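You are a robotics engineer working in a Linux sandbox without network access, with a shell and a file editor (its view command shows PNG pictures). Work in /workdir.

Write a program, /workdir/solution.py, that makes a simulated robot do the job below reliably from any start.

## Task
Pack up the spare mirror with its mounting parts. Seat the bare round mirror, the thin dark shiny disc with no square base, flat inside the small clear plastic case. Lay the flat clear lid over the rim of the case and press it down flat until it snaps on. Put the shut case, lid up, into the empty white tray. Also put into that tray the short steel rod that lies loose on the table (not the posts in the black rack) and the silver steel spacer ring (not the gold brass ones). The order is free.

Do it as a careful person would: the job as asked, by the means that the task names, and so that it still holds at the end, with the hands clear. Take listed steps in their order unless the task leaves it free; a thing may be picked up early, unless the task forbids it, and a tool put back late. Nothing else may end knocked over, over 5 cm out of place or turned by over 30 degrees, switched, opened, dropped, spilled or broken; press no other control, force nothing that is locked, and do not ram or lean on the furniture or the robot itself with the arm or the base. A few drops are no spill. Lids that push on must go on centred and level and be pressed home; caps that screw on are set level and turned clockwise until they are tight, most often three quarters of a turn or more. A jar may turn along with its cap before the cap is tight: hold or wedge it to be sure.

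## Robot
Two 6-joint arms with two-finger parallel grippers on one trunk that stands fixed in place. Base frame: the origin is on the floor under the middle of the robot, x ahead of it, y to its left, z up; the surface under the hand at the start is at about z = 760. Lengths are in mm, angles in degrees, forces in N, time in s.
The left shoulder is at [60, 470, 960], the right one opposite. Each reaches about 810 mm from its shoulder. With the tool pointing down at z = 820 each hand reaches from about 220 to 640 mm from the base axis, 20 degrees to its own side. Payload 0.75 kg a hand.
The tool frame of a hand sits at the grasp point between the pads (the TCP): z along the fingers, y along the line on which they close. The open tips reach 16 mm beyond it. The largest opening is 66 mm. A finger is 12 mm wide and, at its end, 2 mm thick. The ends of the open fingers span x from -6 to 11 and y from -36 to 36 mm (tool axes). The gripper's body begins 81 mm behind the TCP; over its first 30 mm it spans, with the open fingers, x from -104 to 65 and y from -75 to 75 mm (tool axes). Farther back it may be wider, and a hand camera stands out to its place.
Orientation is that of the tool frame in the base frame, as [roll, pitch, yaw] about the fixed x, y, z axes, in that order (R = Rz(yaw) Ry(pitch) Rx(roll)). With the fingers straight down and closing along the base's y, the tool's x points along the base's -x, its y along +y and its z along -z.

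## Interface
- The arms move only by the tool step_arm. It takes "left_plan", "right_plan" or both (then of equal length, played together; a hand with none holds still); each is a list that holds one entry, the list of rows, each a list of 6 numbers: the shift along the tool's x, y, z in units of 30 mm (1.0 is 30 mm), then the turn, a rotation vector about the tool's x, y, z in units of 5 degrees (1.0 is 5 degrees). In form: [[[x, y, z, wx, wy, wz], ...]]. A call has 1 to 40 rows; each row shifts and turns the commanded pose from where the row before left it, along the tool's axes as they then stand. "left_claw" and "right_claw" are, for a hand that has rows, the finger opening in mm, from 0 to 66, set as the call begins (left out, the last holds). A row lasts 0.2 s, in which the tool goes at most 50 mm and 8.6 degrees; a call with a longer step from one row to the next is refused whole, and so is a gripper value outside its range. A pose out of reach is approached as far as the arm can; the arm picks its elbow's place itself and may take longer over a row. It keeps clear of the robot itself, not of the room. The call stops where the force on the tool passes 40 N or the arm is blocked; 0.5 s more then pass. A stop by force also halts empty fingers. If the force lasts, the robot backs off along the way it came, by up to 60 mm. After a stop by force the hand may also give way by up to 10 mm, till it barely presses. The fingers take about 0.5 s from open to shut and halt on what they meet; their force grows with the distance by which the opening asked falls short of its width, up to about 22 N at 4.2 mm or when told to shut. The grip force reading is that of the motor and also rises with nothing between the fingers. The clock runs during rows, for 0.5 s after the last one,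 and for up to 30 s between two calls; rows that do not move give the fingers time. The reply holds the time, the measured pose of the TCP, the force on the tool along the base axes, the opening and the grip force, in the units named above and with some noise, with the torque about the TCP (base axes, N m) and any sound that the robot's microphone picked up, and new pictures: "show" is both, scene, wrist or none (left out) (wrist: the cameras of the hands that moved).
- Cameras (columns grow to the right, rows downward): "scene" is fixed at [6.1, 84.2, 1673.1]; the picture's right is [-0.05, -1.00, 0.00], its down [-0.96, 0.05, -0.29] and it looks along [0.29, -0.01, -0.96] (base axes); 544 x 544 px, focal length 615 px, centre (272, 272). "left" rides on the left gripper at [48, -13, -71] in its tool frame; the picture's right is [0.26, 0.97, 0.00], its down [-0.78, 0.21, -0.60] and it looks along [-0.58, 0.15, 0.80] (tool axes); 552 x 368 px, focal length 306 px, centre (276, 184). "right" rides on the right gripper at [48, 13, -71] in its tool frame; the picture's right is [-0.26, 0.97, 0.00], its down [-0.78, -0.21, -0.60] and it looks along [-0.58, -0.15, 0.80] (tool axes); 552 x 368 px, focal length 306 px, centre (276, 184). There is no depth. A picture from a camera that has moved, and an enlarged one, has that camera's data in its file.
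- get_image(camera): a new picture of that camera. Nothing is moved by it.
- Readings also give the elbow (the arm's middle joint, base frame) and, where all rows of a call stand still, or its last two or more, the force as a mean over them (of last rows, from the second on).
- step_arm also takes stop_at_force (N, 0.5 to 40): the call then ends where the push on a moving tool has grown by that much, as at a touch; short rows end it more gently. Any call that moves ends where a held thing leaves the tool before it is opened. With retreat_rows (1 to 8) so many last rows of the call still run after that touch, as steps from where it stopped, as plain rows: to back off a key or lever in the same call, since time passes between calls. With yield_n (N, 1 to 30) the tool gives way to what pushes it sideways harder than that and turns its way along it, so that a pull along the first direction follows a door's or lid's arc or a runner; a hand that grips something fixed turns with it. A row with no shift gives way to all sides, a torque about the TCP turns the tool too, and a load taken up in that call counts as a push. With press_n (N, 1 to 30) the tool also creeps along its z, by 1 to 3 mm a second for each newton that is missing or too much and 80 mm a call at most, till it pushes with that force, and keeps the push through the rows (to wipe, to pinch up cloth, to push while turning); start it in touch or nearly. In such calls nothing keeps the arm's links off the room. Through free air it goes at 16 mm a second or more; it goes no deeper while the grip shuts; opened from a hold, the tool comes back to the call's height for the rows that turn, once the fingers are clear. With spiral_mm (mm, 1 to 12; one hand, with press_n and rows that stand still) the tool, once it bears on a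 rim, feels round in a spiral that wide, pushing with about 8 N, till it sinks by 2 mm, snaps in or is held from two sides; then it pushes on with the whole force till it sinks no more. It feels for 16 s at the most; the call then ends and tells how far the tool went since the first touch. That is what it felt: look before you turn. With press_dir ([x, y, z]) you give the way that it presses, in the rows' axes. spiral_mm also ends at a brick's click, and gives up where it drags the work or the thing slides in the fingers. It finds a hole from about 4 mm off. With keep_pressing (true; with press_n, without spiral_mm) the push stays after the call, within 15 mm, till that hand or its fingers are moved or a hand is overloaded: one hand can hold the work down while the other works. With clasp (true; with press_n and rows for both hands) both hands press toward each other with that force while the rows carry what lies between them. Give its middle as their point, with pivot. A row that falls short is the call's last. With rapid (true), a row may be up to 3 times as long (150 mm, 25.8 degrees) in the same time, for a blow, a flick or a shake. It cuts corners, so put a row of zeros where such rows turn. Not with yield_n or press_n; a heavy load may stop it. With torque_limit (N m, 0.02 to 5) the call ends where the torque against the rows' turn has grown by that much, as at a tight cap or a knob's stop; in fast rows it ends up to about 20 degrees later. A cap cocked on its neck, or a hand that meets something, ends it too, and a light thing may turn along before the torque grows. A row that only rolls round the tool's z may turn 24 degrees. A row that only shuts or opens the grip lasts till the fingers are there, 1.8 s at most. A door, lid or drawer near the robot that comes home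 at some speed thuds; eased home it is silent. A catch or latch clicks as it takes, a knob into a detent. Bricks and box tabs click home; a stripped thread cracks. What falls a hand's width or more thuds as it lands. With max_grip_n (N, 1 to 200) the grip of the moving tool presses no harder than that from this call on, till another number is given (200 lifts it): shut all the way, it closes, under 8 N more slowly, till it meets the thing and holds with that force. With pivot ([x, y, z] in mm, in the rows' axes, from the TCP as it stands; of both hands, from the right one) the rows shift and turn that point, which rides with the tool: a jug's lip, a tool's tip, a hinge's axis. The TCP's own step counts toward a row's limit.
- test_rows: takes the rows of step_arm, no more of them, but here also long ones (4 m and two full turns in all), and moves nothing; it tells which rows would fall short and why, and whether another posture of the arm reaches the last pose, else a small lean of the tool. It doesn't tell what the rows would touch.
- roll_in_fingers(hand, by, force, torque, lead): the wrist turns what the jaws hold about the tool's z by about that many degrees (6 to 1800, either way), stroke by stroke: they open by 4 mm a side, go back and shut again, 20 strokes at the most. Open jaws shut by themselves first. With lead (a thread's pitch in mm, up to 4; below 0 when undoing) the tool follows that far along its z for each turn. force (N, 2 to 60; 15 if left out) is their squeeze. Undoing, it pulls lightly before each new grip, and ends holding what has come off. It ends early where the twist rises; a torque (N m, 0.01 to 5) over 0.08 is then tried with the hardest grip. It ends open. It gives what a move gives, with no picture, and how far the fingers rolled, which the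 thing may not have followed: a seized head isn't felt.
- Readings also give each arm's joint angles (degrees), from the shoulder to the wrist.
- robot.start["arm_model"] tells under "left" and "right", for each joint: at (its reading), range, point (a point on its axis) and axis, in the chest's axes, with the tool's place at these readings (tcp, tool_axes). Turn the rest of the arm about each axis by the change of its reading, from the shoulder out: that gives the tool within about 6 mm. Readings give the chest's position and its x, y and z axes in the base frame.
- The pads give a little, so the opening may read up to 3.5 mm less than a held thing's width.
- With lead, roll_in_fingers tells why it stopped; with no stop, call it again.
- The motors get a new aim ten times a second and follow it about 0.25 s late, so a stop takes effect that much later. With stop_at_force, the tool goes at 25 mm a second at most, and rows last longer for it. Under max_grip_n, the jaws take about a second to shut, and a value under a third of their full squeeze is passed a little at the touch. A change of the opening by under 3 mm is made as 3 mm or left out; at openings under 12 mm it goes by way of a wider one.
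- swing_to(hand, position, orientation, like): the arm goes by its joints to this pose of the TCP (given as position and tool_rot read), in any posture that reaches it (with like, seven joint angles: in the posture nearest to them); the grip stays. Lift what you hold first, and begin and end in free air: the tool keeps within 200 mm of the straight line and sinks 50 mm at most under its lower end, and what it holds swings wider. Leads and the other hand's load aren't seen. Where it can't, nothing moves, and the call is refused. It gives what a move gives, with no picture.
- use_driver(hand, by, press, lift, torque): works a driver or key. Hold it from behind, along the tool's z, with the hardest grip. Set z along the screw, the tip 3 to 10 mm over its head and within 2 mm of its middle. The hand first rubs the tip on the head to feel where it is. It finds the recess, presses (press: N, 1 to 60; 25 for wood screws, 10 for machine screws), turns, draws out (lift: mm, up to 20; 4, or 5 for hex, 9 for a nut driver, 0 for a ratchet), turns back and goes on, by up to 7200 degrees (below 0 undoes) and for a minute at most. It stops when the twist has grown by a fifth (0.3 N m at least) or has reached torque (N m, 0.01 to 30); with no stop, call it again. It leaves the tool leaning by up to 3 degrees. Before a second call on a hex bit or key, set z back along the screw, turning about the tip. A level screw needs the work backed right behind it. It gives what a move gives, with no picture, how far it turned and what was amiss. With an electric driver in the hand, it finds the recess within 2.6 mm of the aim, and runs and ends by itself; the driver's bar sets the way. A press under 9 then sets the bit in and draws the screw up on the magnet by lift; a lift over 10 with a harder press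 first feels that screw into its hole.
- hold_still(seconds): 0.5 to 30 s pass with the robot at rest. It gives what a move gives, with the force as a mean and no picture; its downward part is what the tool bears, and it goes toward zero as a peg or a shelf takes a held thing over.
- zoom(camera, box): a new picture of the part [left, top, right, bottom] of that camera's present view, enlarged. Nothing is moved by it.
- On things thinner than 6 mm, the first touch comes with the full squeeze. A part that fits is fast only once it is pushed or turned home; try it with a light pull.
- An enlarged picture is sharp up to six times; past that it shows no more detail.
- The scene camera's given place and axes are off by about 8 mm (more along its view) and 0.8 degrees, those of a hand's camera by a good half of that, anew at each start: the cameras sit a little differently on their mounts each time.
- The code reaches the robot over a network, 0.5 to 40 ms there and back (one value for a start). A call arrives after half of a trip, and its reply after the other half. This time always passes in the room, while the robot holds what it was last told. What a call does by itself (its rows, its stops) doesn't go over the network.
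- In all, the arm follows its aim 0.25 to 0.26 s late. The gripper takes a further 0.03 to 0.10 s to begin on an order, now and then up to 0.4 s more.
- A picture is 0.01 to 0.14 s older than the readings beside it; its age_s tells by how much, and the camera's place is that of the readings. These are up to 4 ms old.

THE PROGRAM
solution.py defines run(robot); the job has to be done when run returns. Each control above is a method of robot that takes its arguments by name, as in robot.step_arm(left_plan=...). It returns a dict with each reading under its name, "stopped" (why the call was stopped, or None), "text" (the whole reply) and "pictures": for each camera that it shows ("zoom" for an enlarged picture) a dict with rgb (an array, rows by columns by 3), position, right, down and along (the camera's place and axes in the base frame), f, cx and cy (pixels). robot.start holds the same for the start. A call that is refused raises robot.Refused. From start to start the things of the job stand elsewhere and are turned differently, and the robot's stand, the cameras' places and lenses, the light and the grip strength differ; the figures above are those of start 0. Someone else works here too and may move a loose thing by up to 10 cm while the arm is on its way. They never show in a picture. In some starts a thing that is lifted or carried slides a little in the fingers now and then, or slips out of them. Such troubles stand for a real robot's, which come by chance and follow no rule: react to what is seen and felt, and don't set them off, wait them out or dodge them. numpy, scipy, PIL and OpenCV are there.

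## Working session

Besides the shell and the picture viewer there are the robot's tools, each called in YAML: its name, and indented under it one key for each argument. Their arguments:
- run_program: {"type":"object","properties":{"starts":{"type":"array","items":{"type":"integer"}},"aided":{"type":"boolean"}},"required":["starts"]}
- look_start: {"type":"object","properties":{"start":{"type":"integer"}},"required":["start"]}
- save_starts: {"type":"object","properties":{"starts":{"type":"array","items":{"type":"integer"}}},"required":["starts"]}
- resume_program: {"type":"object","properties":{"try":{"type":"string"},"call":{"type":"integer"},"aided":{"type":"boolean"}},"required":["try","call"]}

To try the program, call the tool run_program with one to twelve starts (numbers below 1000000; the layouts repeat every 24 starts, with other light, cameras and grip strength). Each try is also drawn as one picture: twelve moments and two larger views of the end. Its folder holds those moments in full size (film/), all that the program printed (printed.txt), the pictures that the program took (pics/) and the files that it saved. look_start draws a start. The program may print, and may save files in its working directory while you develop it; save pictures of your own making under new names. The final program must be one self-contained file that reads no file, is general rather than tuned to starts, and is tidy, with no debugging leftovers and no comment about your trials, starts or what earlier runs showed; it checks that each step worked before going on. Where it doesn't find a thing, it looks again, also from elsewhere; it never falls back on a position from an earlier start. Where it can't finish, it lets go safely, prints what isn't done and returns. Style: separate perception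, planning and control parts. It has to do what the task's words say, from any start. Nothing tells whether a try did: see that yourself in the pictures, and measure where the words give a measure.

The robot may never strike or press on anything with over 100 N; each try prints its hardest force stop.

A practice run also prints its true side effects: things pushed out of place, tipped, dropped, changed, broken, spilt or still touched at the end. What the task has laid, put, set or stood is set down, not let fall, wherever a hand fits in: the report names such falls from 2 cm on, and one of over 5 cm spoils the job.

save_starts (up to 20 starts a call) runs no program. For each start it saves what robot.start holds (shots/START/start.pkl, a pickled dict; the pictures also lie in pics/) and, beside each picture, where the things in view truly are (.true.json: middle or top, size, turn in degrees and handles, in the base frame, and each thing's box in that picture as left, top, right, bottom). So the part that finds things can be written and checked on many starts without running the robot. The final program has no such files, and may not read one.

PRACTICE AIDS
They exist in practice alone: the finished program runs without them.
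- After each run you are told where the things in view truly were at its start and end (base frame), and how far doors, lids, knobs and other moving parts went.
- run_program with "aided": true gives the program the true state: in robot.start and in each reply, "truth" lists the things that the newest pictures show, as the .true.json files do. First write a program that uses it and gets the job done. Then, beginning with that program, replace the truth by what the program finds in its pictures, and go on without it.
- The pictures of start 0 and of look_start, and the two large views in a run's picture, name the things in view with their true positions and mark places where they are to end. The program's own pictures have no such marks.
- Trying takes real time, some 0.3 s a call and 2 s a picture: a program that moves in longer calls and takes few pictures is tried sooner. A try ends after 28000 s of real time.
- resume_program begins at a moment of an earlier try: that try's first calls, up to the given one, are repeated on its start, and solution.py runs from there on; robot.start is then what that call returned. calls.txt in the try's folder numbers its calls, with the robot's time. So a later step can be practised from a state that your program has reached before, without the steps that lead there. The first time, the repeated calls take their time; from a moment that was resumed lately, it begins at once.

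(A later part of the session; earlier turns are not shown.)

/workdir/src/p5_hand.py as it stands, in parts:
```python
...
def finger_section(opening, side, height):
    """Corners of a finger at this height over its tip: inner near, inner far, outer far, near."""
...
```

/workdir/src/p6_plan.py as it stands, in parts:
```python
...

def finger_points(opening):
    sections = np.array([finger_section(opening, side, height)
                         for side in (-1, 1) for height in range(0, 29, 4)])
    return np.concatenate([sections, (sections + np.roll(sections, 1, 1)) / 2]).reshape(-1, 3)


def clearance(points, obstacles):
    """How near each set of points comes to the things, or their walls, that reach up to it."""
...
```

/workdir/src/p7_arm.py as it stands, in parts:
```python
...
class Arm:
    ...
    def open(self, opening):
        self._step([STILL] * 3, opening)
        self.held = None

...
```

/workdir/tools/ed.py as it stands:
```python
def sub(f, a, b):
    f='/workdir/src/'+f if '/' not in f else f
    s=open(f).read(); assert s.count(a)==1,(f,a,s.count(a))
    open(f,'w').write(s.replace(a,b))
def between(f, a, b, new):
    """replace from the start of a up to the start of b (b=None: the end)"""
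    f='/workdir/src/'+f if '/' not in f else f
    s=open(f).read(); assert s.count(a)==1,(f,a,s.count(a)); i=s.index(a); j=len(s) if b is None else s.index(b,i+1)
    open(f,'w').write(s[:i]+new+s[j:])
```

run_program:
  starts: [31,32,34]
  aided: true

```text
start 31: the program ran to its end; ended at 662 s after 413 calls; force stops 0; side effects: drying tray was pushed out of place; picture: runs/024_start31/film.png
truly, at the start (base frame, mm): round mirror middle [295.0, -123.0, 763.0], turned 90.0 degrees; edge case top [354.0, -45.0, 764.0], turned 113.0 degrees; clear optics case middle [354.0, -45.0, 771.0], turned 113.0 degrees; drying tray top [369.0, 181.0, 761.0], turned -69.0 degrees; steel post middle [447.0, -119.0, 766.0], turned -117.0 degrees; drying tray middle [369.0, 181.0, 769.0], turned -69.0 degrees; steel spacer middle [275.0, -16.0, 765.0], turned -15.0 degrees; lid middle [520.0, 160.0, 810.0], turned -90.0 degrees; optics case lid middle [350.0, -190.0, 763.0], turned -90.0 degrees; upper mirror knob middle [517.0, -282.0, 862.0], turned to 0.0 degrees (shut 0.0, open 120.0); crystal jar middle [520.0, 160.0, 786.0], turned -90.0 degrees; thumbscrew middle [508.0, 83.0, 775.0], turned -90.0 degrees; lab beaker middle [535.0, 240.0, 807.0], turned -90.0 degrees; long optical post middle [510.0, -70.0, 803.0], turned -90.0 degrees; short optical post middle [510.0, -110.0, 791.0], turned -90.0 degrees; lower mirror knob middle [541.0, -258.0, 828.0], turned to 0.0 degrees (shut 0.0, open 120.0)
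truly, at the end (base frame, mm): round mirror middle [244.0, -56.0, 767.0], turned -31.0 degrees; edge case top [261.0, -48.0, 764.0], turned 0.0 degrees; clear optics case middle [261.0, -48.0, 771.0], turned 0.0 degrees; drying tray top [364.0, 99.0, 761.0], turned -79.0 degrees; steel post middle [293.0, 73.0, 766.0], turned 30.0 degrees; drying tray middle [364.0, 99.0, 769.0], turned -79.0 degrees; steel spacer middle [337.0, 79.0, 769.0], turned -25.0 degrees; waveplate lever middle [563.0, -479.0, 854.0], turned to -0.0 degrees (shut 0.0, open 46.0); cured mirror middle [483.0, -450.0, 768.0], turned -98.0 degrees; upper mirror knob middle [517.0, -282.0, 862.0], turned to 0.0 degrees (shut 0.0, open 120.0); hex key middle [485.0, -590.0, 762.0], turned -90.0 degrees; deionised water bottle middle [535.0, 335.0, 854.0], turned -90.0 degrees; lower mirror knob middle [541.0, -258.0, 828.0], turned to 0.0 degrees (shut 0.0, open 120.0); filter wheel middle [584.0, -668.0, 845.0], turned to 0.0 degrees (shut 0.0, open 270.0); lab beaker middle [535.0, 240.0, 807.0], turned -90.0 degrees
truly, parts that move: upper mirror knob turns from 0 (shut) to 120 (open) degrees: 0 at the start, 0 to 0 on the way, 0 at the end; lower mirror knob turns from 0 (shut) to 120 (open) degrees: 0 at the start, 0 to 0 on the way, 0 at the end; filter wheel turns from 0 (shut) to 270 (open) degrees: 0 at the start, 0 to 0 on the way, 0 at the end; waveplate lever turns from 0 (shut) to 46 (open) degrees: -0 at the start, -0 to -0 on the way, -0 at the end
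#44 DROP mirror at 0.35 [297. -79.] goal [320.   1.]
#45 dropped
#89 DROP lid at 0.65 [325. -68.] goal [320.   1.]
#90 dropped
#112 DROP spacer ring at 0.38 [294.  47.] goal [346. 145.]
#113 dropped
#188 DROP rod at 0.53 [319.  90.] goal [387. 169.]
#189 dropped
#245 the case is not where it was
#269 the case is not where it was
#294 the case is not where it was
#350 the lid cannot be lined up with the case
#413 the lid is not snapped on; the case is not in the tray; the rod is not in the tray
calls 413 pics 151 cpu 50

start 32: the program ran to its end; ended at 591 s after 397 calls; force stops 0; side effects: none; picture: runs/024_start32/film.png
truly, at the start (base frame, mm): round mirror middle [264.0, -108.0, 763.0], turned 165.0 degrees; edge case top [345.0, 37.0, 764.0], turned 119.0 degrees; clear optics case middle [345.0, 37.0, 771.0], turned 119.0 degrees; drying tray top [331.0, 218.0, 761.0], turned 0.0 degrees; steel post middle [432.0, 52.0, 766.0], turned -62.0 degrees; drying tray middle [331.0, 218.0, 769.0], turned 0.0 degrees; steel spacer middle [239.0, 52.0, 765.0], turned 60.0 degrees; optics case lid middle [350.0, -140.0, 763.0], turned -90.0 degrees; long optical post middle [510.0, -20.0, 803.0], turned -90.0 degrees; short optical post middle [510.0, -60.0, 791.0], turned -90.0 degrees; post rack middle [510.0, -80.0, 773.0], turned -90.0 degrees; lid middle [535.0, 385.0, 943.0], turned -90.0 degrees; upper mirror knob middle [517.0, -232.0, 862.0], turned to 0.0 degrees (shut 0.0, open 120.0); lower mirror knob middle [541.0, -208.0, 828.0], turned to 0.0 degrees (shut 0.0, open 120.0); lid middle [520.0, 210.0, 810.0], turned -90.0 degrees; thumbscrew middle [508.0, 87.0, 775.0], turned -90.0 degrees
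truly, at the end (base frame, mm): round mirror middle [360.0, 218.0, 771.0], turned 50.0 degrees; edge case top [358.0, 218.0, 768.0], turned 90.0 degrees; clear optics case middle [358.0, 218.0, 775.0], turned 90.0 degrees; drying tray top [331.0, 218.0, 761.0], turned 0.0 degrees; steel post middle [299.0, 200.0, 770.0], turned -90.0 degrees; drying tray middle [331.0, 218.0, 769.0], turned 0.0 degrees; steel spacer middle [300.0, 236.0, 769.0], turned 135.0 degrees; deionised water bottle middle [535.0, 385.0, 854.0], turned -90.0 degrees; hex key middle [485.0, -540.0, 762.0], turned -90.0 degrees; waveplate lever middle [564.0, -428.0, 854.0], turned to -0.0 degrees (shut 0.0, open 46.0); cured mirror middle [483.0, -400.0, 768.0], turned -98.0 degrees; optics case lid middle [358.0, 218.0, 787.0], turned 91.0 degrees; upper mirror knob middle [517.0, -232.0, 862.0], turned to 0.0 degrees (shut 0.0, open 120.0); filter wheel middle [584.0, -618.0, 845.0], turned to 0.0 degrees (shut 0.0, open 270.0); lab beaker middle [535.0, 290.0, 807.0], turned -90.0 degrees; beam shutter middle [560.0, -692.0, 865.0], slid to 0.0 (shut 0.0, open 25.0)
truly, parts that move: upper mirror knob turns from 0 (shut) to 120 (open) degrees: 0 at the start, 0 to 0 on the way, 0 at the end; lower mirror knob turns from 0 (shut) to 120 (open) degrees: 0 at the start, 0 to 0 on the way, 0 at the end; waveplate lever turns from 0 (shut) to 46 (open) degrees: -0 at the start, -0 to -0 on the way, -0 at the end; filter wheel turns from 0 (shut) to 270 (open) degrees: 0 at the start, 0 to 0 on the way, 0 at the end; beam shutter slides from 0 (shut) to 25 (open) mm: 0 at the start, 0 to 0 on the way, 0 at the end
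#19 the case is not where it was
#43 the right arm was stopped: stopped in row 9 (right hand): the held thing left the tool; the commanded pose is now the measured one
#91 DROP lid at 0.60 [349. -57.] goal [340. -11.]
#92 dropped
#127 the lid is nowhere to be seen
#133 the lid is not where it was
#163 the lid has to be looked for anew
#241 DROP case at 0.47 [300. 107.] goal [313. 233.]
#242 dropped
#287 DROP spacer ring at 0.64 [289. 160.] goal [309. 216.]
#288 dropped
#342 DROP rod at 0.59 [366. 150.] goal [309. 210.]
#343 dropped
#397 the job is done
calls 397 pics 169 cpu 51

start 34: the program ran to its end; ended at 666 s after 361 calls; force stops 0; side effects: edge spacer tipped; picture: runs/024_start34/film.png
truly, at the start (base frame, mm): round mirror middle [227.0, -121.0, 763.0], turned -149.0 degrees; edge case top [360.0, 32.0, 764.0], turned -91.0 degrees; clear optics case middle [360.0, 32.0, 771.0], turned -91.0 degrees; drying tray top [405.0, 207.0, 761.0], turned 86.0 degrees; steel post middle [442.0, 85.0, 766.0], turned 56.0 degrees; drying tray middle [405.0, 207.0, 769.0], turned 86.0 degrees; steel spacer middle [225.0, 170.0, 765.0], turned -67.0 degrees; lid middle [535.0, 385.0, 943.0], turned -90.0 degrees; lid middle [520.0, 210.0, 810.0], turned -90.0 degrees; optics case lid middle [350.0, -140.0, 763.0], turned -90.0 degrees; lab beaker middle [535.0, 290.0, 807.0], turned -90.0 degrees; crystal jar middle [520.0, 210.0, 786.0], turned -90.0 degrees; deionised water bottle middle [535.0, 385.0, 854.0], turned -90.0 degrees; thumbscrew middle [508.0, 133.0, 775.0], turned -90.0 degrees; thumbscrew middle [508.0, 87.0, 775.0], turned -90.0 degrees; upper mirror knob middle [517.0, -232.0, 862.0], turned to 0.0 degrees (shut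 0.0, open 120.0)
truly, at the end (base frame, mm): round mirror middle [400.0, 227.0, 771.0], turned -37.0 degrees; edge case top [401.0, 226.0, 768.0], turned -6.0 degrees; clear optics case middle [401.0, 226.0, 775.0], turned -6.0 degrees; drying tray top [405.0, 207.0, 761.0], turned 86.0 degrees; steel post middle [386.0, 168.0, 770.0], turned -94.0 degrees; drying tray middle [405.0, 207.0, 769.0], turned 86.0 degrees; steel spacer middle [326.0, 166.0, 773.0], turned -98.0 degrees; waveplate lever middle [564.0, -428.0, 854.0], turned to -0.0 degrees (shut 0.0, open 46.0); cured mirror middle [483.0, -400.0, 768.0], turned -98.0 degrees; deionised water bottle middle [535.0, 385.0, 854.0], turned -90.0 degrees; hex key middle [485.0, -540.0, 762.0], turned -90.0 degrees; upper mirror knob middle [517.0, -232.0, 862.0], turned to 0.0 degrees (shut 0.0, open 120.0); filter wheel middle [584.0, -618.0, 845.0], turned to 0.0 degrees (shut 0.0, open 270.0); optics case lid middle [401.0, 226.0, 787.0], turned 174.0 degrees; beam shutter middle [560.0, -692.0, 865.0], slid to 0.0 (shut 0.0, open 25.0); lab beaker middle [535.0, 290.0, 807.0], turned -90.0 degrees
truly, parts that move: upper mirror knob turns from 0 (shut) to 120 (open) degrees: 0 at the start, 0 to 0 on the way, 0 at the end; lower mirror knob turns from 0 (shut) to 120 (open) degrees: 0 at the start, 0 to 0 on the way, 0 at the end; waveplate lever turns from 0 (shut) to 46 (open) degrees: -0 at the start, -0 to -0 on the way, -0 at the end; filter wheel turns from 0 (shut) to 270 (open) degrees: 0 at the start, 0 to 0 on the way, 0 at the end; beam shutter slides from 0 (shut) to 25 (open) mm: 0 at the start, 0 to 0 on the way, 0 at the end
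#44 DROP mirror at 0.32 [237. -78.] goal [276.   0.]
#45 dropped
#89 DROP lid at 0.98 [278.  -5.] goal [275.   0.]
#90 dropped
#128 the lid is nowhere to be seen
#185 DROP case at 0.98 [399. 234.] goal [401. 242.]
#186 dropped
#207 DROP spacer ring at 0.72 [335. 176.] goal [383. 176.]
#208 dropped
#238 the spacer ring is nowhere to be seen
#253 DROP rod at 0.42 [417. 127.] goal [383. 176.]
#254 dropped
#284 the spacer ring is nowhere to be seen
#359 the spacer ring is nowhere to be seen
#361 the spacer ring is not in the tray
calls 361 pics 127 cpu 47
```

```bash
cd /workdir; sed -n '/DROP lid/,$p' runs/024_start31/trace.txt | cut -c1-170 | grep -v "held " | head -120
```

```text
#89 !! DROP lid at 0.65 [325. -68.] goal [320.   1.]
#90 !! dropped
#100   spot tray: (356.6,183.0,760.1 y110.6 t0.0) s0.95
#100   spot case: (320.1,2.0,760.0 y120.2 t0.0) s1.00
#100   spot lid: (322.3,-73.3,760.0 y164.2 t0.0) s1.00
#100   spot rod: (434.1,-117.0,760.0 y152.7 t0.0) s1.00
#100   spot spacer ring: (263.1,-12.8,760.0 y0.0 t0.0) s0.98
#100   spot mirror: (319.5,1.2,764.0 y30.3 t0.0) s0.99
#100 PLAN spacer ring -> tray left cost 0.0
#104   l sees spacer ring: (263.1,-12.6,760.0 y0.0 t0.0) moved 0.2 s0.97 v1.00 hand (263.7,-11.9,800.2 y14.9 t0.8) 
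#106   l sees spacer ring: (262.8,-12.6,759.9 y0.0 t0.0) moved 0.3 s0.92 v1.00 hand (263.5,-11.9,775.4 y15.0 t0.4) 
#109   lowered 4>2.0/6N 2>2.9/4N 2>0.3/3N off [ 0.9  0.8  0.3 -0.  -0.3 -0.2]
#110   grip w24.1
#112 !! DROP spacer ring at 0.38 [294.  47.] goal [346. 145.]
#113 !! dropped
#123   spot tray: (356.6,183.0,760.1 y110.6 t0.0) s0.95
#123   spot case: (320.1,1.9,760.0 y120.2 t0.0) s1.00
#123   spot lid: (322.3,-73.3,760.0 y164.2 t0.0) s1.00
#123   spot rod: (434.1,-117.0,760.0 y152.7 t0.0) s1.00
#123   spot spacer ring: (294.4,42.7,760.0 y0.0 t0.0) s1.00
#123   spot mirror: (319.5,1.2,764.0 y30.3 t0.0) s1.00
#123 PLAN spacer ring -> tray left cost 3.4
#125   l sees spacer ring: (294.1,42.9,760.0 y0.0 t0.0) moved 0.4 s0.97 v1.00 hand (294.8,47.0,796.3 y29.9 t1.8) 
#127   l sees spacer ring: (294.1,42.7,759.9 y0.0 t0.0) moved 0.2 s0.94 v1.00 hand (294.8,44.8,773.3 y30.0 t0.4) 
#136   lowered 4>3.0/5N 3>4.7/-6N 2>1.6/3N 2>1.8/-6N 0>1.6/6N 0>1.7/-5N 0>1.9/6N 0>1.3/13N off [ 0.4 -0.9  1.3 -0.4 -0.1 -0.2]
#137   grip w26.6
#141   l sees tray: (356.6,183.0,760.1 y110.6 t0.0) kept 0.0 s0.95 v1.00 hand (343.1,144.2,805.2 y35.5 t0.7) 
#144   is_gone tray False
#153   lowered 4>3.4/10N 2>3.4/9N 2>3.1/9N 0>2.2/16N 0>2.1/17N 0>1.9/17N 0>1.5/19N off [ 1.1 -1.2  1.6 -0.3 -0.4  0.1]
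#156   l sees spacer ring: (344.5,146.5,763.9 y35.6 t0.0) moved 4.1 s0.76 v1.00 hand (345.5,148.5,799.9 y35.1 t0.3) 
#156 PLAN rod -> None right cost 5.4
#160   r sees rod: (434.3,-116.9,759.9 y152.6 t0.0) moved 0.2 s1.00 v1.00 hand (428.9,-119.6,795.5 y-27.5 t1.3) 
#162   r sees rod: (434.5,-117.0,759.9 y152.7 t0.0) moved 0.3 s0.95 v1.00 hand (432.3,-119.6,773.0 y-27.1 t1.0) 
#164   lowered 4>4.7/5N 2>0.2/4N off [-0.6  0.5  0.2 -0.  -0.   0.2]
#165   grip w11.5
#172   lowered 4>4.3/4N 2>2.3/4N 0>-0.7/6N off [-0.   0.1 -0.7 -0.  -0.1 -0. ]
#175   r sees rod: (246.4,3.5,760.0 y150.5 t0.0) moved 3.7 s0.97 v0.87 hand (240.0,2.3,807.1 y-29.6 t0.1) 
#175 PLAN rod -> tray left cost 0.6
#179   l sees rod: (246.5,3.4,759.9 y150.1 t0.0) moved 0.1 s0.90 v1.00 hand (241.6,13.3,792.5 y-29.5 t1.9) 
#181   l sees rod: (246.5,3.4,759.9 y150.1 t0.0) moved 0.1 s0.88 v1.00 hand (247.5,3.9,773.9 y-30.0 t0.5) 
#185   lowered 4>2.8/4N 2>1.8/2N 0>1.5/-5N 0>-1.4/2N off [-0.6 -0.2 -1.4  0.1  0.1 -0.2]
#186   grip w11.5
#188 !! DROP rod at 0.53 [319.  90.] goal [387. 169.]
#189 !! dropped
#199   spot tray: (359.1,176.0,760.1 y111.1 t0.0) s0.90
#199   spot case: (399.8,135.3,763.9 y122.2 t0.0) s0.99
#199   spot lid: (322.3,-73.3,760.0 y164.2 t0.0) s1.00
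#199   spot rod: (319.9,91.0,760.0 y129.3 t0.0) s1.00
#199   spot spacer ring: (343.3,149.2,763.9 y36.2 t0.0) s0.93
#199   spot mirror: (391.1,151.0,767.9 y32.3 t0.0) s0.98
#199 PLAN lid -> None right cost 0.0
#201   r sees lid: (322.2,-73.4,759.9 y164.1 t0.0) moved 0.2 s0.97 v1.00 hand (304.9,-73.5,798.2 y-16.1 t1.7) 
#203   r sees lid: (322.4,-73.4,759.9 y164.2 t0.0) moved 0.2 s0.95 v0.99 hand (314.7,-71.3,770.8 y-15.7 t0.2) 
#205   lowered 4>4.8/5N 2>0.2/5N off [-0.3 -0.7  0.2 -0.2  0.2 -0.2]
#206   grip w51.4
#214   lowered 4>5.1/5N 2>1.1/5N 0>0.7/2N 0>-0.2/4N off [ 0.  -0.7 -0.2 -0.1  0.   0. ]
#217   r sees lid: (260.1,-0.8,760.0 y179.9 t0.0) moved 0.1 s0.98 v1.00 hand (236.7,-1.0,809.1 y-0.1 t0.0) 
#217 PLAN lid -> case left cost 1.3
#221   l sees lid: (260.0,-0.7,760.0 y179.9 t0.0) moved 0.1 s0.92 v1.00 hand (237.8,4.3,791.5 y0.0 t1.7) 
#223   l sees lid: (260.1,-0.9,760.0 y-180.0 t0.0) moved 0.2 s0.96 v1.00 hand (254.1,1.0,769.1 y-0.2 t0.3) 
#227   lowered 4>3.1/5N 3>3.4/5N 2>1.5/-7N 0>-0.0/3N off [-0.4  0.2 -0.   0.1  0.1  0.2]
#228   grip w51.4
#232   l sees case: NO hand (337.9,230.1,805.8 y-57.9 t1.3) 
#234   l sees case: (398.1,139.8,763.9 y125.6 t0.0) moved 4.8 s0.82 v0.92 hand (306.9,215.3,799.2 y-57.6 t3.1) 
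#237   through lid False (398.1,139.8,763.9 y125.6 t0.0) moved 0.0 s0.82
#241   l sees case: NO hand (351.1,248.2,803.4 y-54.4 t5.1) 
#243   l sees case: NO hand (433.6,190.7,797.8 y-54.4 t6.9) 
#245   l sees case: NO hand (321.7,226.6,805.6 y-53.8 t5.7) 
#245 !! the case is not where it was
#252   lowered 4>2.8/4N 3>1.9/4N 0>1.7/4N 0>-0.1/4N off [ 0.7 -0.2 -0.1 -0.1 -0.1 -0. ]
#263   spot tray: (381.8,153.9,760.0 y114.7 t0.0) s0.91
#263   spot case: (432.0,116.6,763.8 y131.9 t0.0) s0.87
#263   spot lid: (275.7,19.8,760.0 y160.3 t0.0) s1.00
#263   spot rod: (319.9,91.0,760.0 y129.3 t0.0) s1.00
#263   spot spacer ring: (366.6,128.5,763.8 y39.8 t0.0) s0.95
#263   spot mirror: (422.9,128.1,767.8 y42.0 t0.0) s0.98
#263 PLAN case -> None left cost 22.2
#265   l sees case: NO hand (423.8,131.6,801.8 y-48.1 t7.4) 
#267   l sees case: NO hand (401.7,158.7,822.9 y-48.1 t7.8) 
#269   l sees case: NO hand (413.7,142.2,821.2 y-23.1 t7.0) 
#269 !! the case is not where it was
#278   spot tray: (381.8,153.9,760.0 y114.7 t0.0) s0.91
#278   spot case: (434.0,114.3,763.8 y131.8 t0.0) s0.93
#278   spot lid: (275.7,19.8,760.0 y160.3 t0.0) s1.00
#278   spot rod: (319.9,91.0,760.0 y129.3 t0.0) s1.00
#278   spot spacer ring: (366.6,128.5,763.8 y39.8 t0.0) s0.94
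#278   spot mirror: (422.8,128.1,767.8 y42.0 t0.0) s0.97
#278 PLAN lid -> case left cost 3.4
#280   l sees lid: (275.5,19.9,760.0 y160.3 t0.0) moved 0.2 s0.97 v1.00 hand (252.6,33.9,793.2 y-19.8 t1.7) 
#282   l sees lid: (275.6,19.8,760.0 y160.2 t0.0) moved 0.1 s0.93 v1.00 hand (268.7,23.9,767.1 y-19.8 t0.8) 
#285   lowered 4>3.2/-6N 2>1.4/4N 0>-0.2/4N off [ 0.1 -0.9 -0.2 -0.1 -0.  -0.1]
#286   grip w51.4
#290   l sees case: NO hand (391.0,69.9,799.4 y-47.6 t0.1) 
#292   l sees case: NO hand (365.3,205.7,804.2 y-48.2 t0.4) 
#294   l sees case: NO hand (331.7,191.4,802.7 y-47.7 t0.4) 
#294 !! the case is not where it was
#301   lowered 4>5.2/5N 4>3.9/5N 2>1.5/5N 0>-0.4/5N off [-0.6  1.2 -0.4  0.1  0.1 -0.1]
#312   spot tray: (382.1,154.3,760.0 y115.1 t0.0) s0.90
#312   spot case: (425.3,131.2,763.8 y146.6 t0.0) s0.93
#312   spot lid: (254.0,161.9,760.0 y97.4 t0.0) s1.00
#312   spot rod: (319.9,91.0,760.0 y129.3 t0.0) s1.00
#312   spot spacer ring: (366.5,128.7,763.8 y40.1 t0.0) s0.94
#312   spot mirror: (409.8,144.2,767.8 y56.8 t0.0) s0.99
#312 PLAN lid -> case left cost 3.7
#314   l sees lid: (254.1,162.0,759.9 y98.0 t0.0) moved 0.2 s0.96 v1.00 hand (253.4,190.9,802.5 y-82.9 t1.8) 
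#316   l sees lid: (254.2,161.9,759.8 y97.3 t0.0) moved 0.2 s0.90 v1.00 hand (254.0,166.3,770.2 y-81.5 t0.2) 
#321   lowered 4>4.3/6N 4>4.0/4N 2>1.1/5N 1>1.5/5N 0>-0.4/5N off [-0.4  0.1 -0.4  0.1  0.1 -0.2]
#322   grip w51.4
#326   l sees case: (419.6,131.7,763.9 y144.9 t0.0) moved 5.6 s0.87 v0.90 hand (331.9,205.9,800.1 y-33.7 t1.4) 
#329   through lid False (419.6,131.7,763.9 y144.9 t0.0) moved 0.0 s0.87
#333   l sees case: (420.4,129.3,763.9 y139.1 t0.0) moved 2.5 s0.85 v0.90 hand (331.2,206.9,803.6 y-35.0 t1.0) 
#336   through lid False (420.4,129.3,763.9 y139.1 t0.0) moved 0.0 s0.85
#340   l sees case: (425.5,121.2,763.9 y139.4 t0.0) moved 9.6 s0.81 v0.79 hand (349.0,223.4,804.3 y-41.3 t5.3) 
#343   through lid False (425.5,121.2,763.9 y139.4 t0.0) moved 0.0 s0.81
#347   l sees case: (428.3,114.8,763.9 y136.2 t0.0) moved 7.0 s0.95 v0.57 hand (353.9,198.1,801.9 y-40.9 t15.2) 
#350   through lid False (428.3,114.8,763.9 y136.2 t0.0) moved 0.0 s0.95
#350 !! the lid cannot be lined up with the case
#359   lowered 4>8.6/12N 4>5.1/11N 2>4.7/13N 2>5.0/2N 0>4.3/19N off [ 0.5 -0.6  4.3  0.1  0.2  0.4]
#370   spot tray: (352.9,101.2,760.0 y100.4 t0.0) s0.95
#370   spot case: (355.4,-8.9,760.0 y75.8 t0.0) s0.93
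```

View /workdir/runs/024_start31/film.png

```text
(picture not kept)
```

```bash
cd /workdir; sed -n '1,/DROP lid/p' runs/024_start32/trace.txt | cut -c1-170 | tail -32; echo; sed -n '/DROP lid/,/DROP case/p' runs/024_start34/trace.txt | cut -c1-170 | grep -v spot
```

```text
#31   spot mirror: (277.6,-93.9,760.0 y0.0 t0.0) s1.00
#31 PLAN mirror -> case right cost 2.8
#35   r sees mirror: (277.4,-93.8,760.0 y0.0 t0.0) moved 0.1 s0.97 v1.00 hand (279.0,-95.3,803.6 y-0.1 t0.5) 
#37   r sees mirror: (277.2,-94.3,759.9 y0.0 t0.0) moved 0.6 s0.81 v1.00 hand (276.4,-93.6,770.9 y0.3 t0.3) 
#40   lowered 4>3.9/6N 2>2.2/6N 0>0.5/4N off [ 0.   0.4  0.5  0.  -0.1  0.2]
#41   grip w23.8
#43    {'stopped': 'stopped in row 9 (right hand): the held thing left the tool; the commanded pose is now the measured one', 'stopped in row 9 (right hand)': 'the held t
#43 !! the right arm was stopped: stopped in row 9 (right hand): the held thing left the tool; the commanded pose is now the measured one
#56   spot tray: (341.0,232.8,760.1 y-179.6 t0.0) s1.00
#56   spot case: (339.9,-11.3,760.0 y120.3 t0.0) s1.00
#56   spot lid: (363.9,-124.9,760.0 y90.7 t0.0) s1.00
#56   spot rod: (443.6,67.9,760.0 y28.4 t0.0) s0.99
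#56   spot spacer ring: (250.8,65.6,760.0 y0.0 t0.0) s1.00
#56   spot mirror: (263.5,-66.1,760.0 y0.0 t0.0) s1.00
#56 PLAN mirror -> case right cost 3.0
#58   r sees mirror: (263.3,-66.7,760.0 y0.0 t0.0) moved 0.6 s0.87 v1.00 hand (265.9,-73.5,795.4 y-0.2 t1.7) 
#60   r sees mirror: (263.3,-66.4,759.9 y0.0 t0.0) moved 0.3 s0.87 v1.00 hand (262.8,-68.3,768.2 y0.3 t0.7) 
#65   lowered 4>3.5/4N 2>1.4/5N 0>1.4/5N 0>-1.1/4N 0>0.1/4N off [ 0.   0.1  0.1 -0.1 -0.1 -0.1]
#66   grip w23.8
#68   held mirror (-1.1,0.0,-2.0 y0.0 t0.1) w23.8 
#70   held mirror (-1.1,0.0,-2.0 y-0.0 t0.1) w23.8 
#70   r sees case: (340.0,-11.3,760.0 y119.8 t0.0) moved 0.1 s0.98 v0.62 hand (344.8,-18.7,802.1 y30.6 t0.7) 
#73   held mirror (-1.1,0.0,-2.0 y-0.0 t0.1) w23.8 
#73   is_gone case False
#78   lowered 4>5.0/5N 2>2.2/5N 0>1.0/4N 0>-1.0/9N off [ 0.7  0.6 -1.   0.1 -0.3 -0.1]
#81   r sees mirror: (340.6,-10.8,764.0 y29.8 t0.0) moved 0.1 s0.96 v1.00 hand (339.5,-11.0,805.0 y30.0 t0.2) 
#81 PLAN lid -> case right cost 1.7
#83   r sees lid: (364.0,-125.2,760.0 y90.6 t0.0) moved 0.3 s0.97 v1.00 hand (364.3,-146.6,807.1 y90.7 t0.8) 
#85   r sees lid: (363.8,-125.3,759.9 y90.7 t0.0) moved 0.2 s0.95 v1.00 hand (365.4,-132.8,771.2 y90.5 t0.1) 
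#88   lowered 4>4.4/7N 2>1.8/6N 0>-0.5/4N off [-1.2 -1.1 -0.5 -0.4  0.3 -0.1]
#89   grip w51.4
#91 !! DROP lid at 0.60 [349. -57.] goal [340. -11.]

#89 !! DROP lid at 0.98 [278.  -5.] goal [275.   0.]
#90 !! dropped
#128 !! the lid is nowhere to be seen
#128 PLAN lid -> case left cost 0.0
#132   l sees lid: (278.6,-3.6,782.1 y-178.2 t0.0) moved 5.2 s0.98 v0.91 hand (255.9,7.0,793.6 y0.3 t1.8) 
#134   l sees lid: NO hand (271.9,-2.7,788.9 y1.5 t0.8) 
#134 PLAN lid -> case left cost 0.0
#137   l sees lid: (287.3,-8.9,782.1 y-170.9 t0.0) moved 10.2 s0.95 v0.99 hand (256.0,-4.9,808.4 y1.9 t0.1) 
#137 PLAN lid -> case right cost 0.0
#141   r sees lid: (287.6,-8.8,782.0 y-170.9 t0.0) moved 0.3 s0.95 v1.00 hand (266.6,-18.8,798.6 y9.1 t1.7) 
#143   r sees lid: (287.5,-8.8,781.9 y-170.8 t0.0) moved 0.1 s0.92 v0.94 hand (282.2,-11.2,788.8 y9.3 t0.3) 
#145   lowered 4>2.5/-6N 0>0.1/4N off [ 0.1  0.3  0.1  0.1  0.  -0.1]
#146   grip w51.3
#148   lifts_case False
#149   held lid (7.5,-0.4,-3.2 y-179.7 t1.2) w51.3 
#151   held lid (6.7,-0.1,-5.3 y179.9 t5.9) w51.3 
#151   r sees case: (282.9,-3.0,760.1 y-174.5 t0.0) moved 7.9 s0.84 v0.19 hand (303.8,-57.9,804.6 y-0.3 t1.2) 
#154   is_just_there lid True
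#154   is_gone mirror False
#154   through lid True (283.0,-3.6,760.1 y-173.1 t0.0) moved 0.6 s0.95
#157   lowered 4>4.8/6N 2>2.5/6N 0>-0.5/3N off [ 0.1 -1.6 -0.5 -0.3  0.  -0.1]
#167    {'heard': 'snap'}  F [0.4, 2.1, 6.5] p [290.2, -18.7, 801.7]
#167   lowered 4>4.7/7N 2>1.0/4N 0>0.6/-5N 0>0.6/2N 0>0.6/3N 0>-0.7/6N off [ 0.3  0.4 -0.7  0.2  0.2  0. ]
#168    {}  F [1.0, 1.6, 8.8] p [290.2, -18.8, 801.6]
#169    {}  F [2.6, 5.1, -0.5] p [290.0, -18.8, 801.8]
#172   r sees case: (283.3,-5.5,760.1 y-173.3 t0.0) moved 2.0 s0.91 v1.00 hand (266.1,-5.9,813.1 y6.8 t5.8) 
#172 PLAN case -> tray left cost 1.4
#176   l sees case: (283.0,-5.6,760.1 y-173.5 t0.0) moved 0.3 s0.98 v1.00 hand (269.2,-2.2,795.2 y6.5 t1.8) 
#178   l sees case: (283.1,-5.5,760.0 y-173.3 t0.0) moved 0.1 s0.96 v0.98 hand (284.1,-4.0,785.0 y6.5 t0.5) 
#182   lowered 4>3.5/4N 2>2.4/-5N 2>2.1/3N 0>-0.5/5N off [ 0.4  0.8 -0.5  0.   0.3  0.1]
#183   grip w49.4
#185 !! DROP case at 0.98 [399. 234.] goal [401. 242.]
```

```bash
cd /workdir; cat > /tmp/e2.py <<'E'
exec(open('/workdir/tools/ed.py').read())
sub('p6_plan.py','''def finger_points(opening):
    sections = np.array([finger_section(opening, side, height)
                         for side in (-1, 1) for height in range(0, 29, 4)])
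    return np.concatenate([sections, (sections + np.roll(sections, 1, 1)) / 2]).reshape(-1, 3)
''','''def finger_points(opening):
    """Points on the fingers, and on the line along which their tips close."""
    sections = np.array([finger_section(opening, side, height)
                         for side in (-1, 1) for height in range(0, 29, 4)])
    outlines = np.concatenate([sections, (sections + np.roll(sections, 1, 1)) / 2])
    return np.vstack([*outlines, [(0, y, 0) for y in np.arange(-opening / 2, opening / 2, 2)]])
''')
E
python3 /tmp/e2.py; cat /tmp/p1.py; python3 /tmp/p1.py 2>&1 | tail -30; awk 'length>110 {print FILENAME": "FNR": "length}' src/*.py
```

```text
exec(open('tools/env.py').read())
st=pickle.load(open('shots/0/start.pkl','rb'))
ch={s:Chain(st,s) for s in('left','right')}
print({s:(c.shoulder,c.wrist) for s,c in ch.items()})
cl=Grid((490,-300),(600,450),25).points().reshape(-1,2)
P=Planner({s:PoseError(c) for s,c in ch.items()},cl,200)
for n in range(24):
    T=layout(n);s=f'{n:2d}';t0=time.time()
    if len(T)<6: print(n,'missing',[k.name for k in KINDS if k not in T]);continue
    def do(k,b):
        global s
        p=P.transfer(k,b,T)
        if p.cost>EASY and b is not None and not P.is_shared(T[k]):
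            s+=f' (direct {p.cost:.0f})';do(k,None);p=P.transfer(k,b,T)
        if not np.isfinite(p.cost): s+=f' | {k.name[:3]} BLOCKED';return
        g=P.best_goal(p.side,k,p.grasp,b,T);h=T[k].pose@p.grasp
        s+=f' | {k.name[:3]} {p.side[0]} {p.cost:.1f} h{heading(h)/DEG:.0f}>{heading(g@p.grasp)/DEG:.0f}'+(' L' if h[2,2]<0.999 else '')+(f' @{g[0,3]:.0f},{g[1,3]:.0f}' if b is None else '')
        D=g@inverse(T[k].pose)
        for r in riders(k,T): T[r]=Thing(r,D@T[r].pose)
    if not P.is_shared(T[CASE]): do(CASE,None)
    for k,b in((MIRROR,CASE),(LID,CASE),(CASE,TRAY),(SPACER,TRAY),(ROD,TRAY)): do(k,b)
    print(s,f'{time.time()-t0:.1f}s')
{'left': (array([ 60.09, 469.89, 960.  ]), array([  2.86,   0.02, 216.81])), 'right': (array([  59.91, -470.11,  960.  ]), array([  2.88,   0.04, 216.82]))}
 0 | mir r 7.8 h-31>85 | lid r 4.7 h90>-5 | cas l 1.3 h-5>-88 | spa l 0.0 h-6>2 | rod l 0.7 h1>2 0.4s
 1 | mir r 2.5 h-2>65 | lid r 0.9 h90>-25 | cas l 4.1 h-25>-31 | spa l 0.0 h-43>29 (direct 14) | rod l 12.9 h20>-60 @260,0 | rod l 0.9 h-60>59 0.7s
 2 | cas l 6.5 h54>60 @335,0 | mir r 3.6 h-6>-30 | lid r 1.8 h90>60 | cas l 3.4 h60>-4 | spa l 0.5 h42>-64 (direct inf) | rod r 11.9 h30>60 L @260,0 | rod l 3.6 h60>-94 1.3s
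 3 | cas r 5.1 h78>-0 @275,15 | mir r 3.7 h73>90 | lid r 0.9 h90>-0 | cas l 0.3 h-0>-26 | spa l 0.0 h-8>34 | rod l 7.4 h84>64 1.0s
 4 | cas r 3.4 h17>-0 @275,0 | mir r 3.5 h15>90 | lid r 0.9 h90>-0 | cas l 0.8 h-0>-78 | spa l 4.1 h-84>42 | rod l 5.7 h-84>12 1.0s
 5 | cas r 3.9 h67>0 @275,0 | mir r 3.2 h-34>90 | lid r 0.9 h90>-0 | cas l 0.5 h0>68 | spa l 1.0 h27>-37 | rod l 3.4 h-10>-22 0.9s
 6 | cas r 7.3 h87>-0 @275,-30 | mir r 3.2 h-33>90 | lid r 0.9 h90>-0 | cas l 3.9 h-0>78 | spa l 2.2 h-36>-42 | rod l 4.6 h14>-12 0.9s
 7 | cas r 5.1 h-67>-60 @335,0 | mir r 3.9 h-30>30 | lid r 2.7 h90>-60 | cas l 2.4 h-60>21 | spa l 0.3 h45>-69 (direct inf) | rod r 4.9 h-27>60 @260,0 | rod l 2.4 h60>-69 1.2s
 8 | cas l 0.6 h-61>30 @275,0 | mir r 2.5 h-30>-60 | lid r 0.9 h90>30 | cas l 1.2 h30>-90 | spa l 0.0 h-15>-0 | rod l 10.4 h28>0 0.9s
 9 | cas l 4.0 h70>60 @290,0 | mir r 2.3 h-1>-30 | lid r 1.0 h90>60 | cas l 0.5 h60>51 | spa l 0.0 h-16>-39 (direct inf) | rod r 9.8 h48>60 @260,0 | rod l 0.9 h60>-39 1.2s
10 | cas l 1.2 h-91>0 @275,0 | mir r 3.2 h1>90 | lid r 0.9 h90>-0 | cas l 2.8 h0>-4 | spa l 1.0 h-7>-94 | rod l 10.2 h-34>86 0.9s
11 | cas r 12.2 h-49>0 @290,0 | mir r 3.2 h4>90 | lid r 0.9 h90>-0 | cas l 0.9 h0>82 | spa l 0.0 h2>-8 | rod l 3.4 h48>-8 1.0s
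12 | mir l 2.9 h-2>-82 | lid r 1.3 h90>8 | cas l 1.0 h8>-85 | spa l 0.6 h-44>5 | rod l 6.4 h-97>5 0.3s
13 | cas l 5.4 h-74>-0 @275,0 | mir l 3.2 h17>-90 | lid r 0.9 h90>-0 | cas l 0.3 h-0>-20 | spa l 0.0 h-22>40 | rod l 1.7 h83>70 1.0s
14 | cas r 1.7 h89>0 @275,0 | mir r 3.2 h-17>90 | lid r 0.9 h90>-0 | cas l 0.4 h0>-58 | spa l 0.0 h-37>32 (direct inf) | rod r 2.9 h48>60 @260,0 | rod l 0.9 h60>32 1.3s
15 | cas r 1.2 h-58>90 @260,0 | mir r 2.3 h45>-0 | lid r 1.8 h90>90 | cas l 1.3 h-90>-30 | spa l 0.0 h25>30 (direct 15) | rod l 14.7 h-42>-60 L @260,0 | rod l 1.1 h-60>60 1.2s
16 | cas l 9.5 h-28>-30 L @275,-15 | mir r 2.4 h-45>60 | lid r 0.9 h90>-30 | cas l 2.9 h-30>83 | spa l 0.0 h-5>-7 | rod l 1.9 h77>-7 0.9s
17 | cas l 5.5 h-6>-30 @260,-30 | mir l 2.9 h50>60 | lid r 0.9 h90>-30 | cas l 1.4 h-30>76 | spa l 0.0 h-2>-14 | rod l 6.6 h29>-14 0.9s
18 | mir l 6.6 h-29>71 | lid r 5.4 h90>-19 | cas l 6.1 h-19>8 | spa l 0.7 h-80>-52 | rod l 6.9 h-62>-82 0.4s
19 | cas r 26.1 h-2>-0 L @260,45 | mir l 5.0 h-86>-90 | lid r 3.4 h90>-0 | cas l 1.1 h-0>85 | spa l 1.9 h-14>-35 | rod l 7.3 h18>-5 1.0s
20 | cas r 8.2 h-18>0 @260,-45 | mir r 5.9 h96>90 | lid r 0.9 h90>-0 | cas l 3.6 h-0>-35 | spa l 1.3 h-7>55 | rod l 3.8 h-32>55 1.0s
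21 | cas r 1.4 h79>60 @290,0 | mir l 2.3 h-24>-30 | lid r 1.0 h90>60 | cas l 1.5 h60>-94 (direct 32) | spa r 0.0 h-1>-45 @260,0 | spa l 0.0 h-30>-4 (direct inf) | rod r 12.2 h13>60 L @260,0 | rod l 0.9 h60>-4 1.8s
22 | cas l 18.2 h50>-60 @290,0 | mir r 2.3 h12>30 | lid r 1.0 h90>-60 | cas l 1.2 h-60>-88 | spa l 2.9 h-37>32 | rod l 4.5 h-49>2 1.1s
23 | cas r 1.9 h90>-0 @275,0 | mir r 3.5 h-66>90 | lid r 0.9 h90>-0 | cas l 0.9 h-0>-62 | spa l 0.0 h-44>28 | rod l 11.9 h-67>28 L 1.0s
src/p6_plan.py: 150: 113
src/p6_plan.py: 195: 111
src/p6_plan.py: 207: 119
src/p6_plan.py: 225: 113
src/p8_job.py: 282: 112
```

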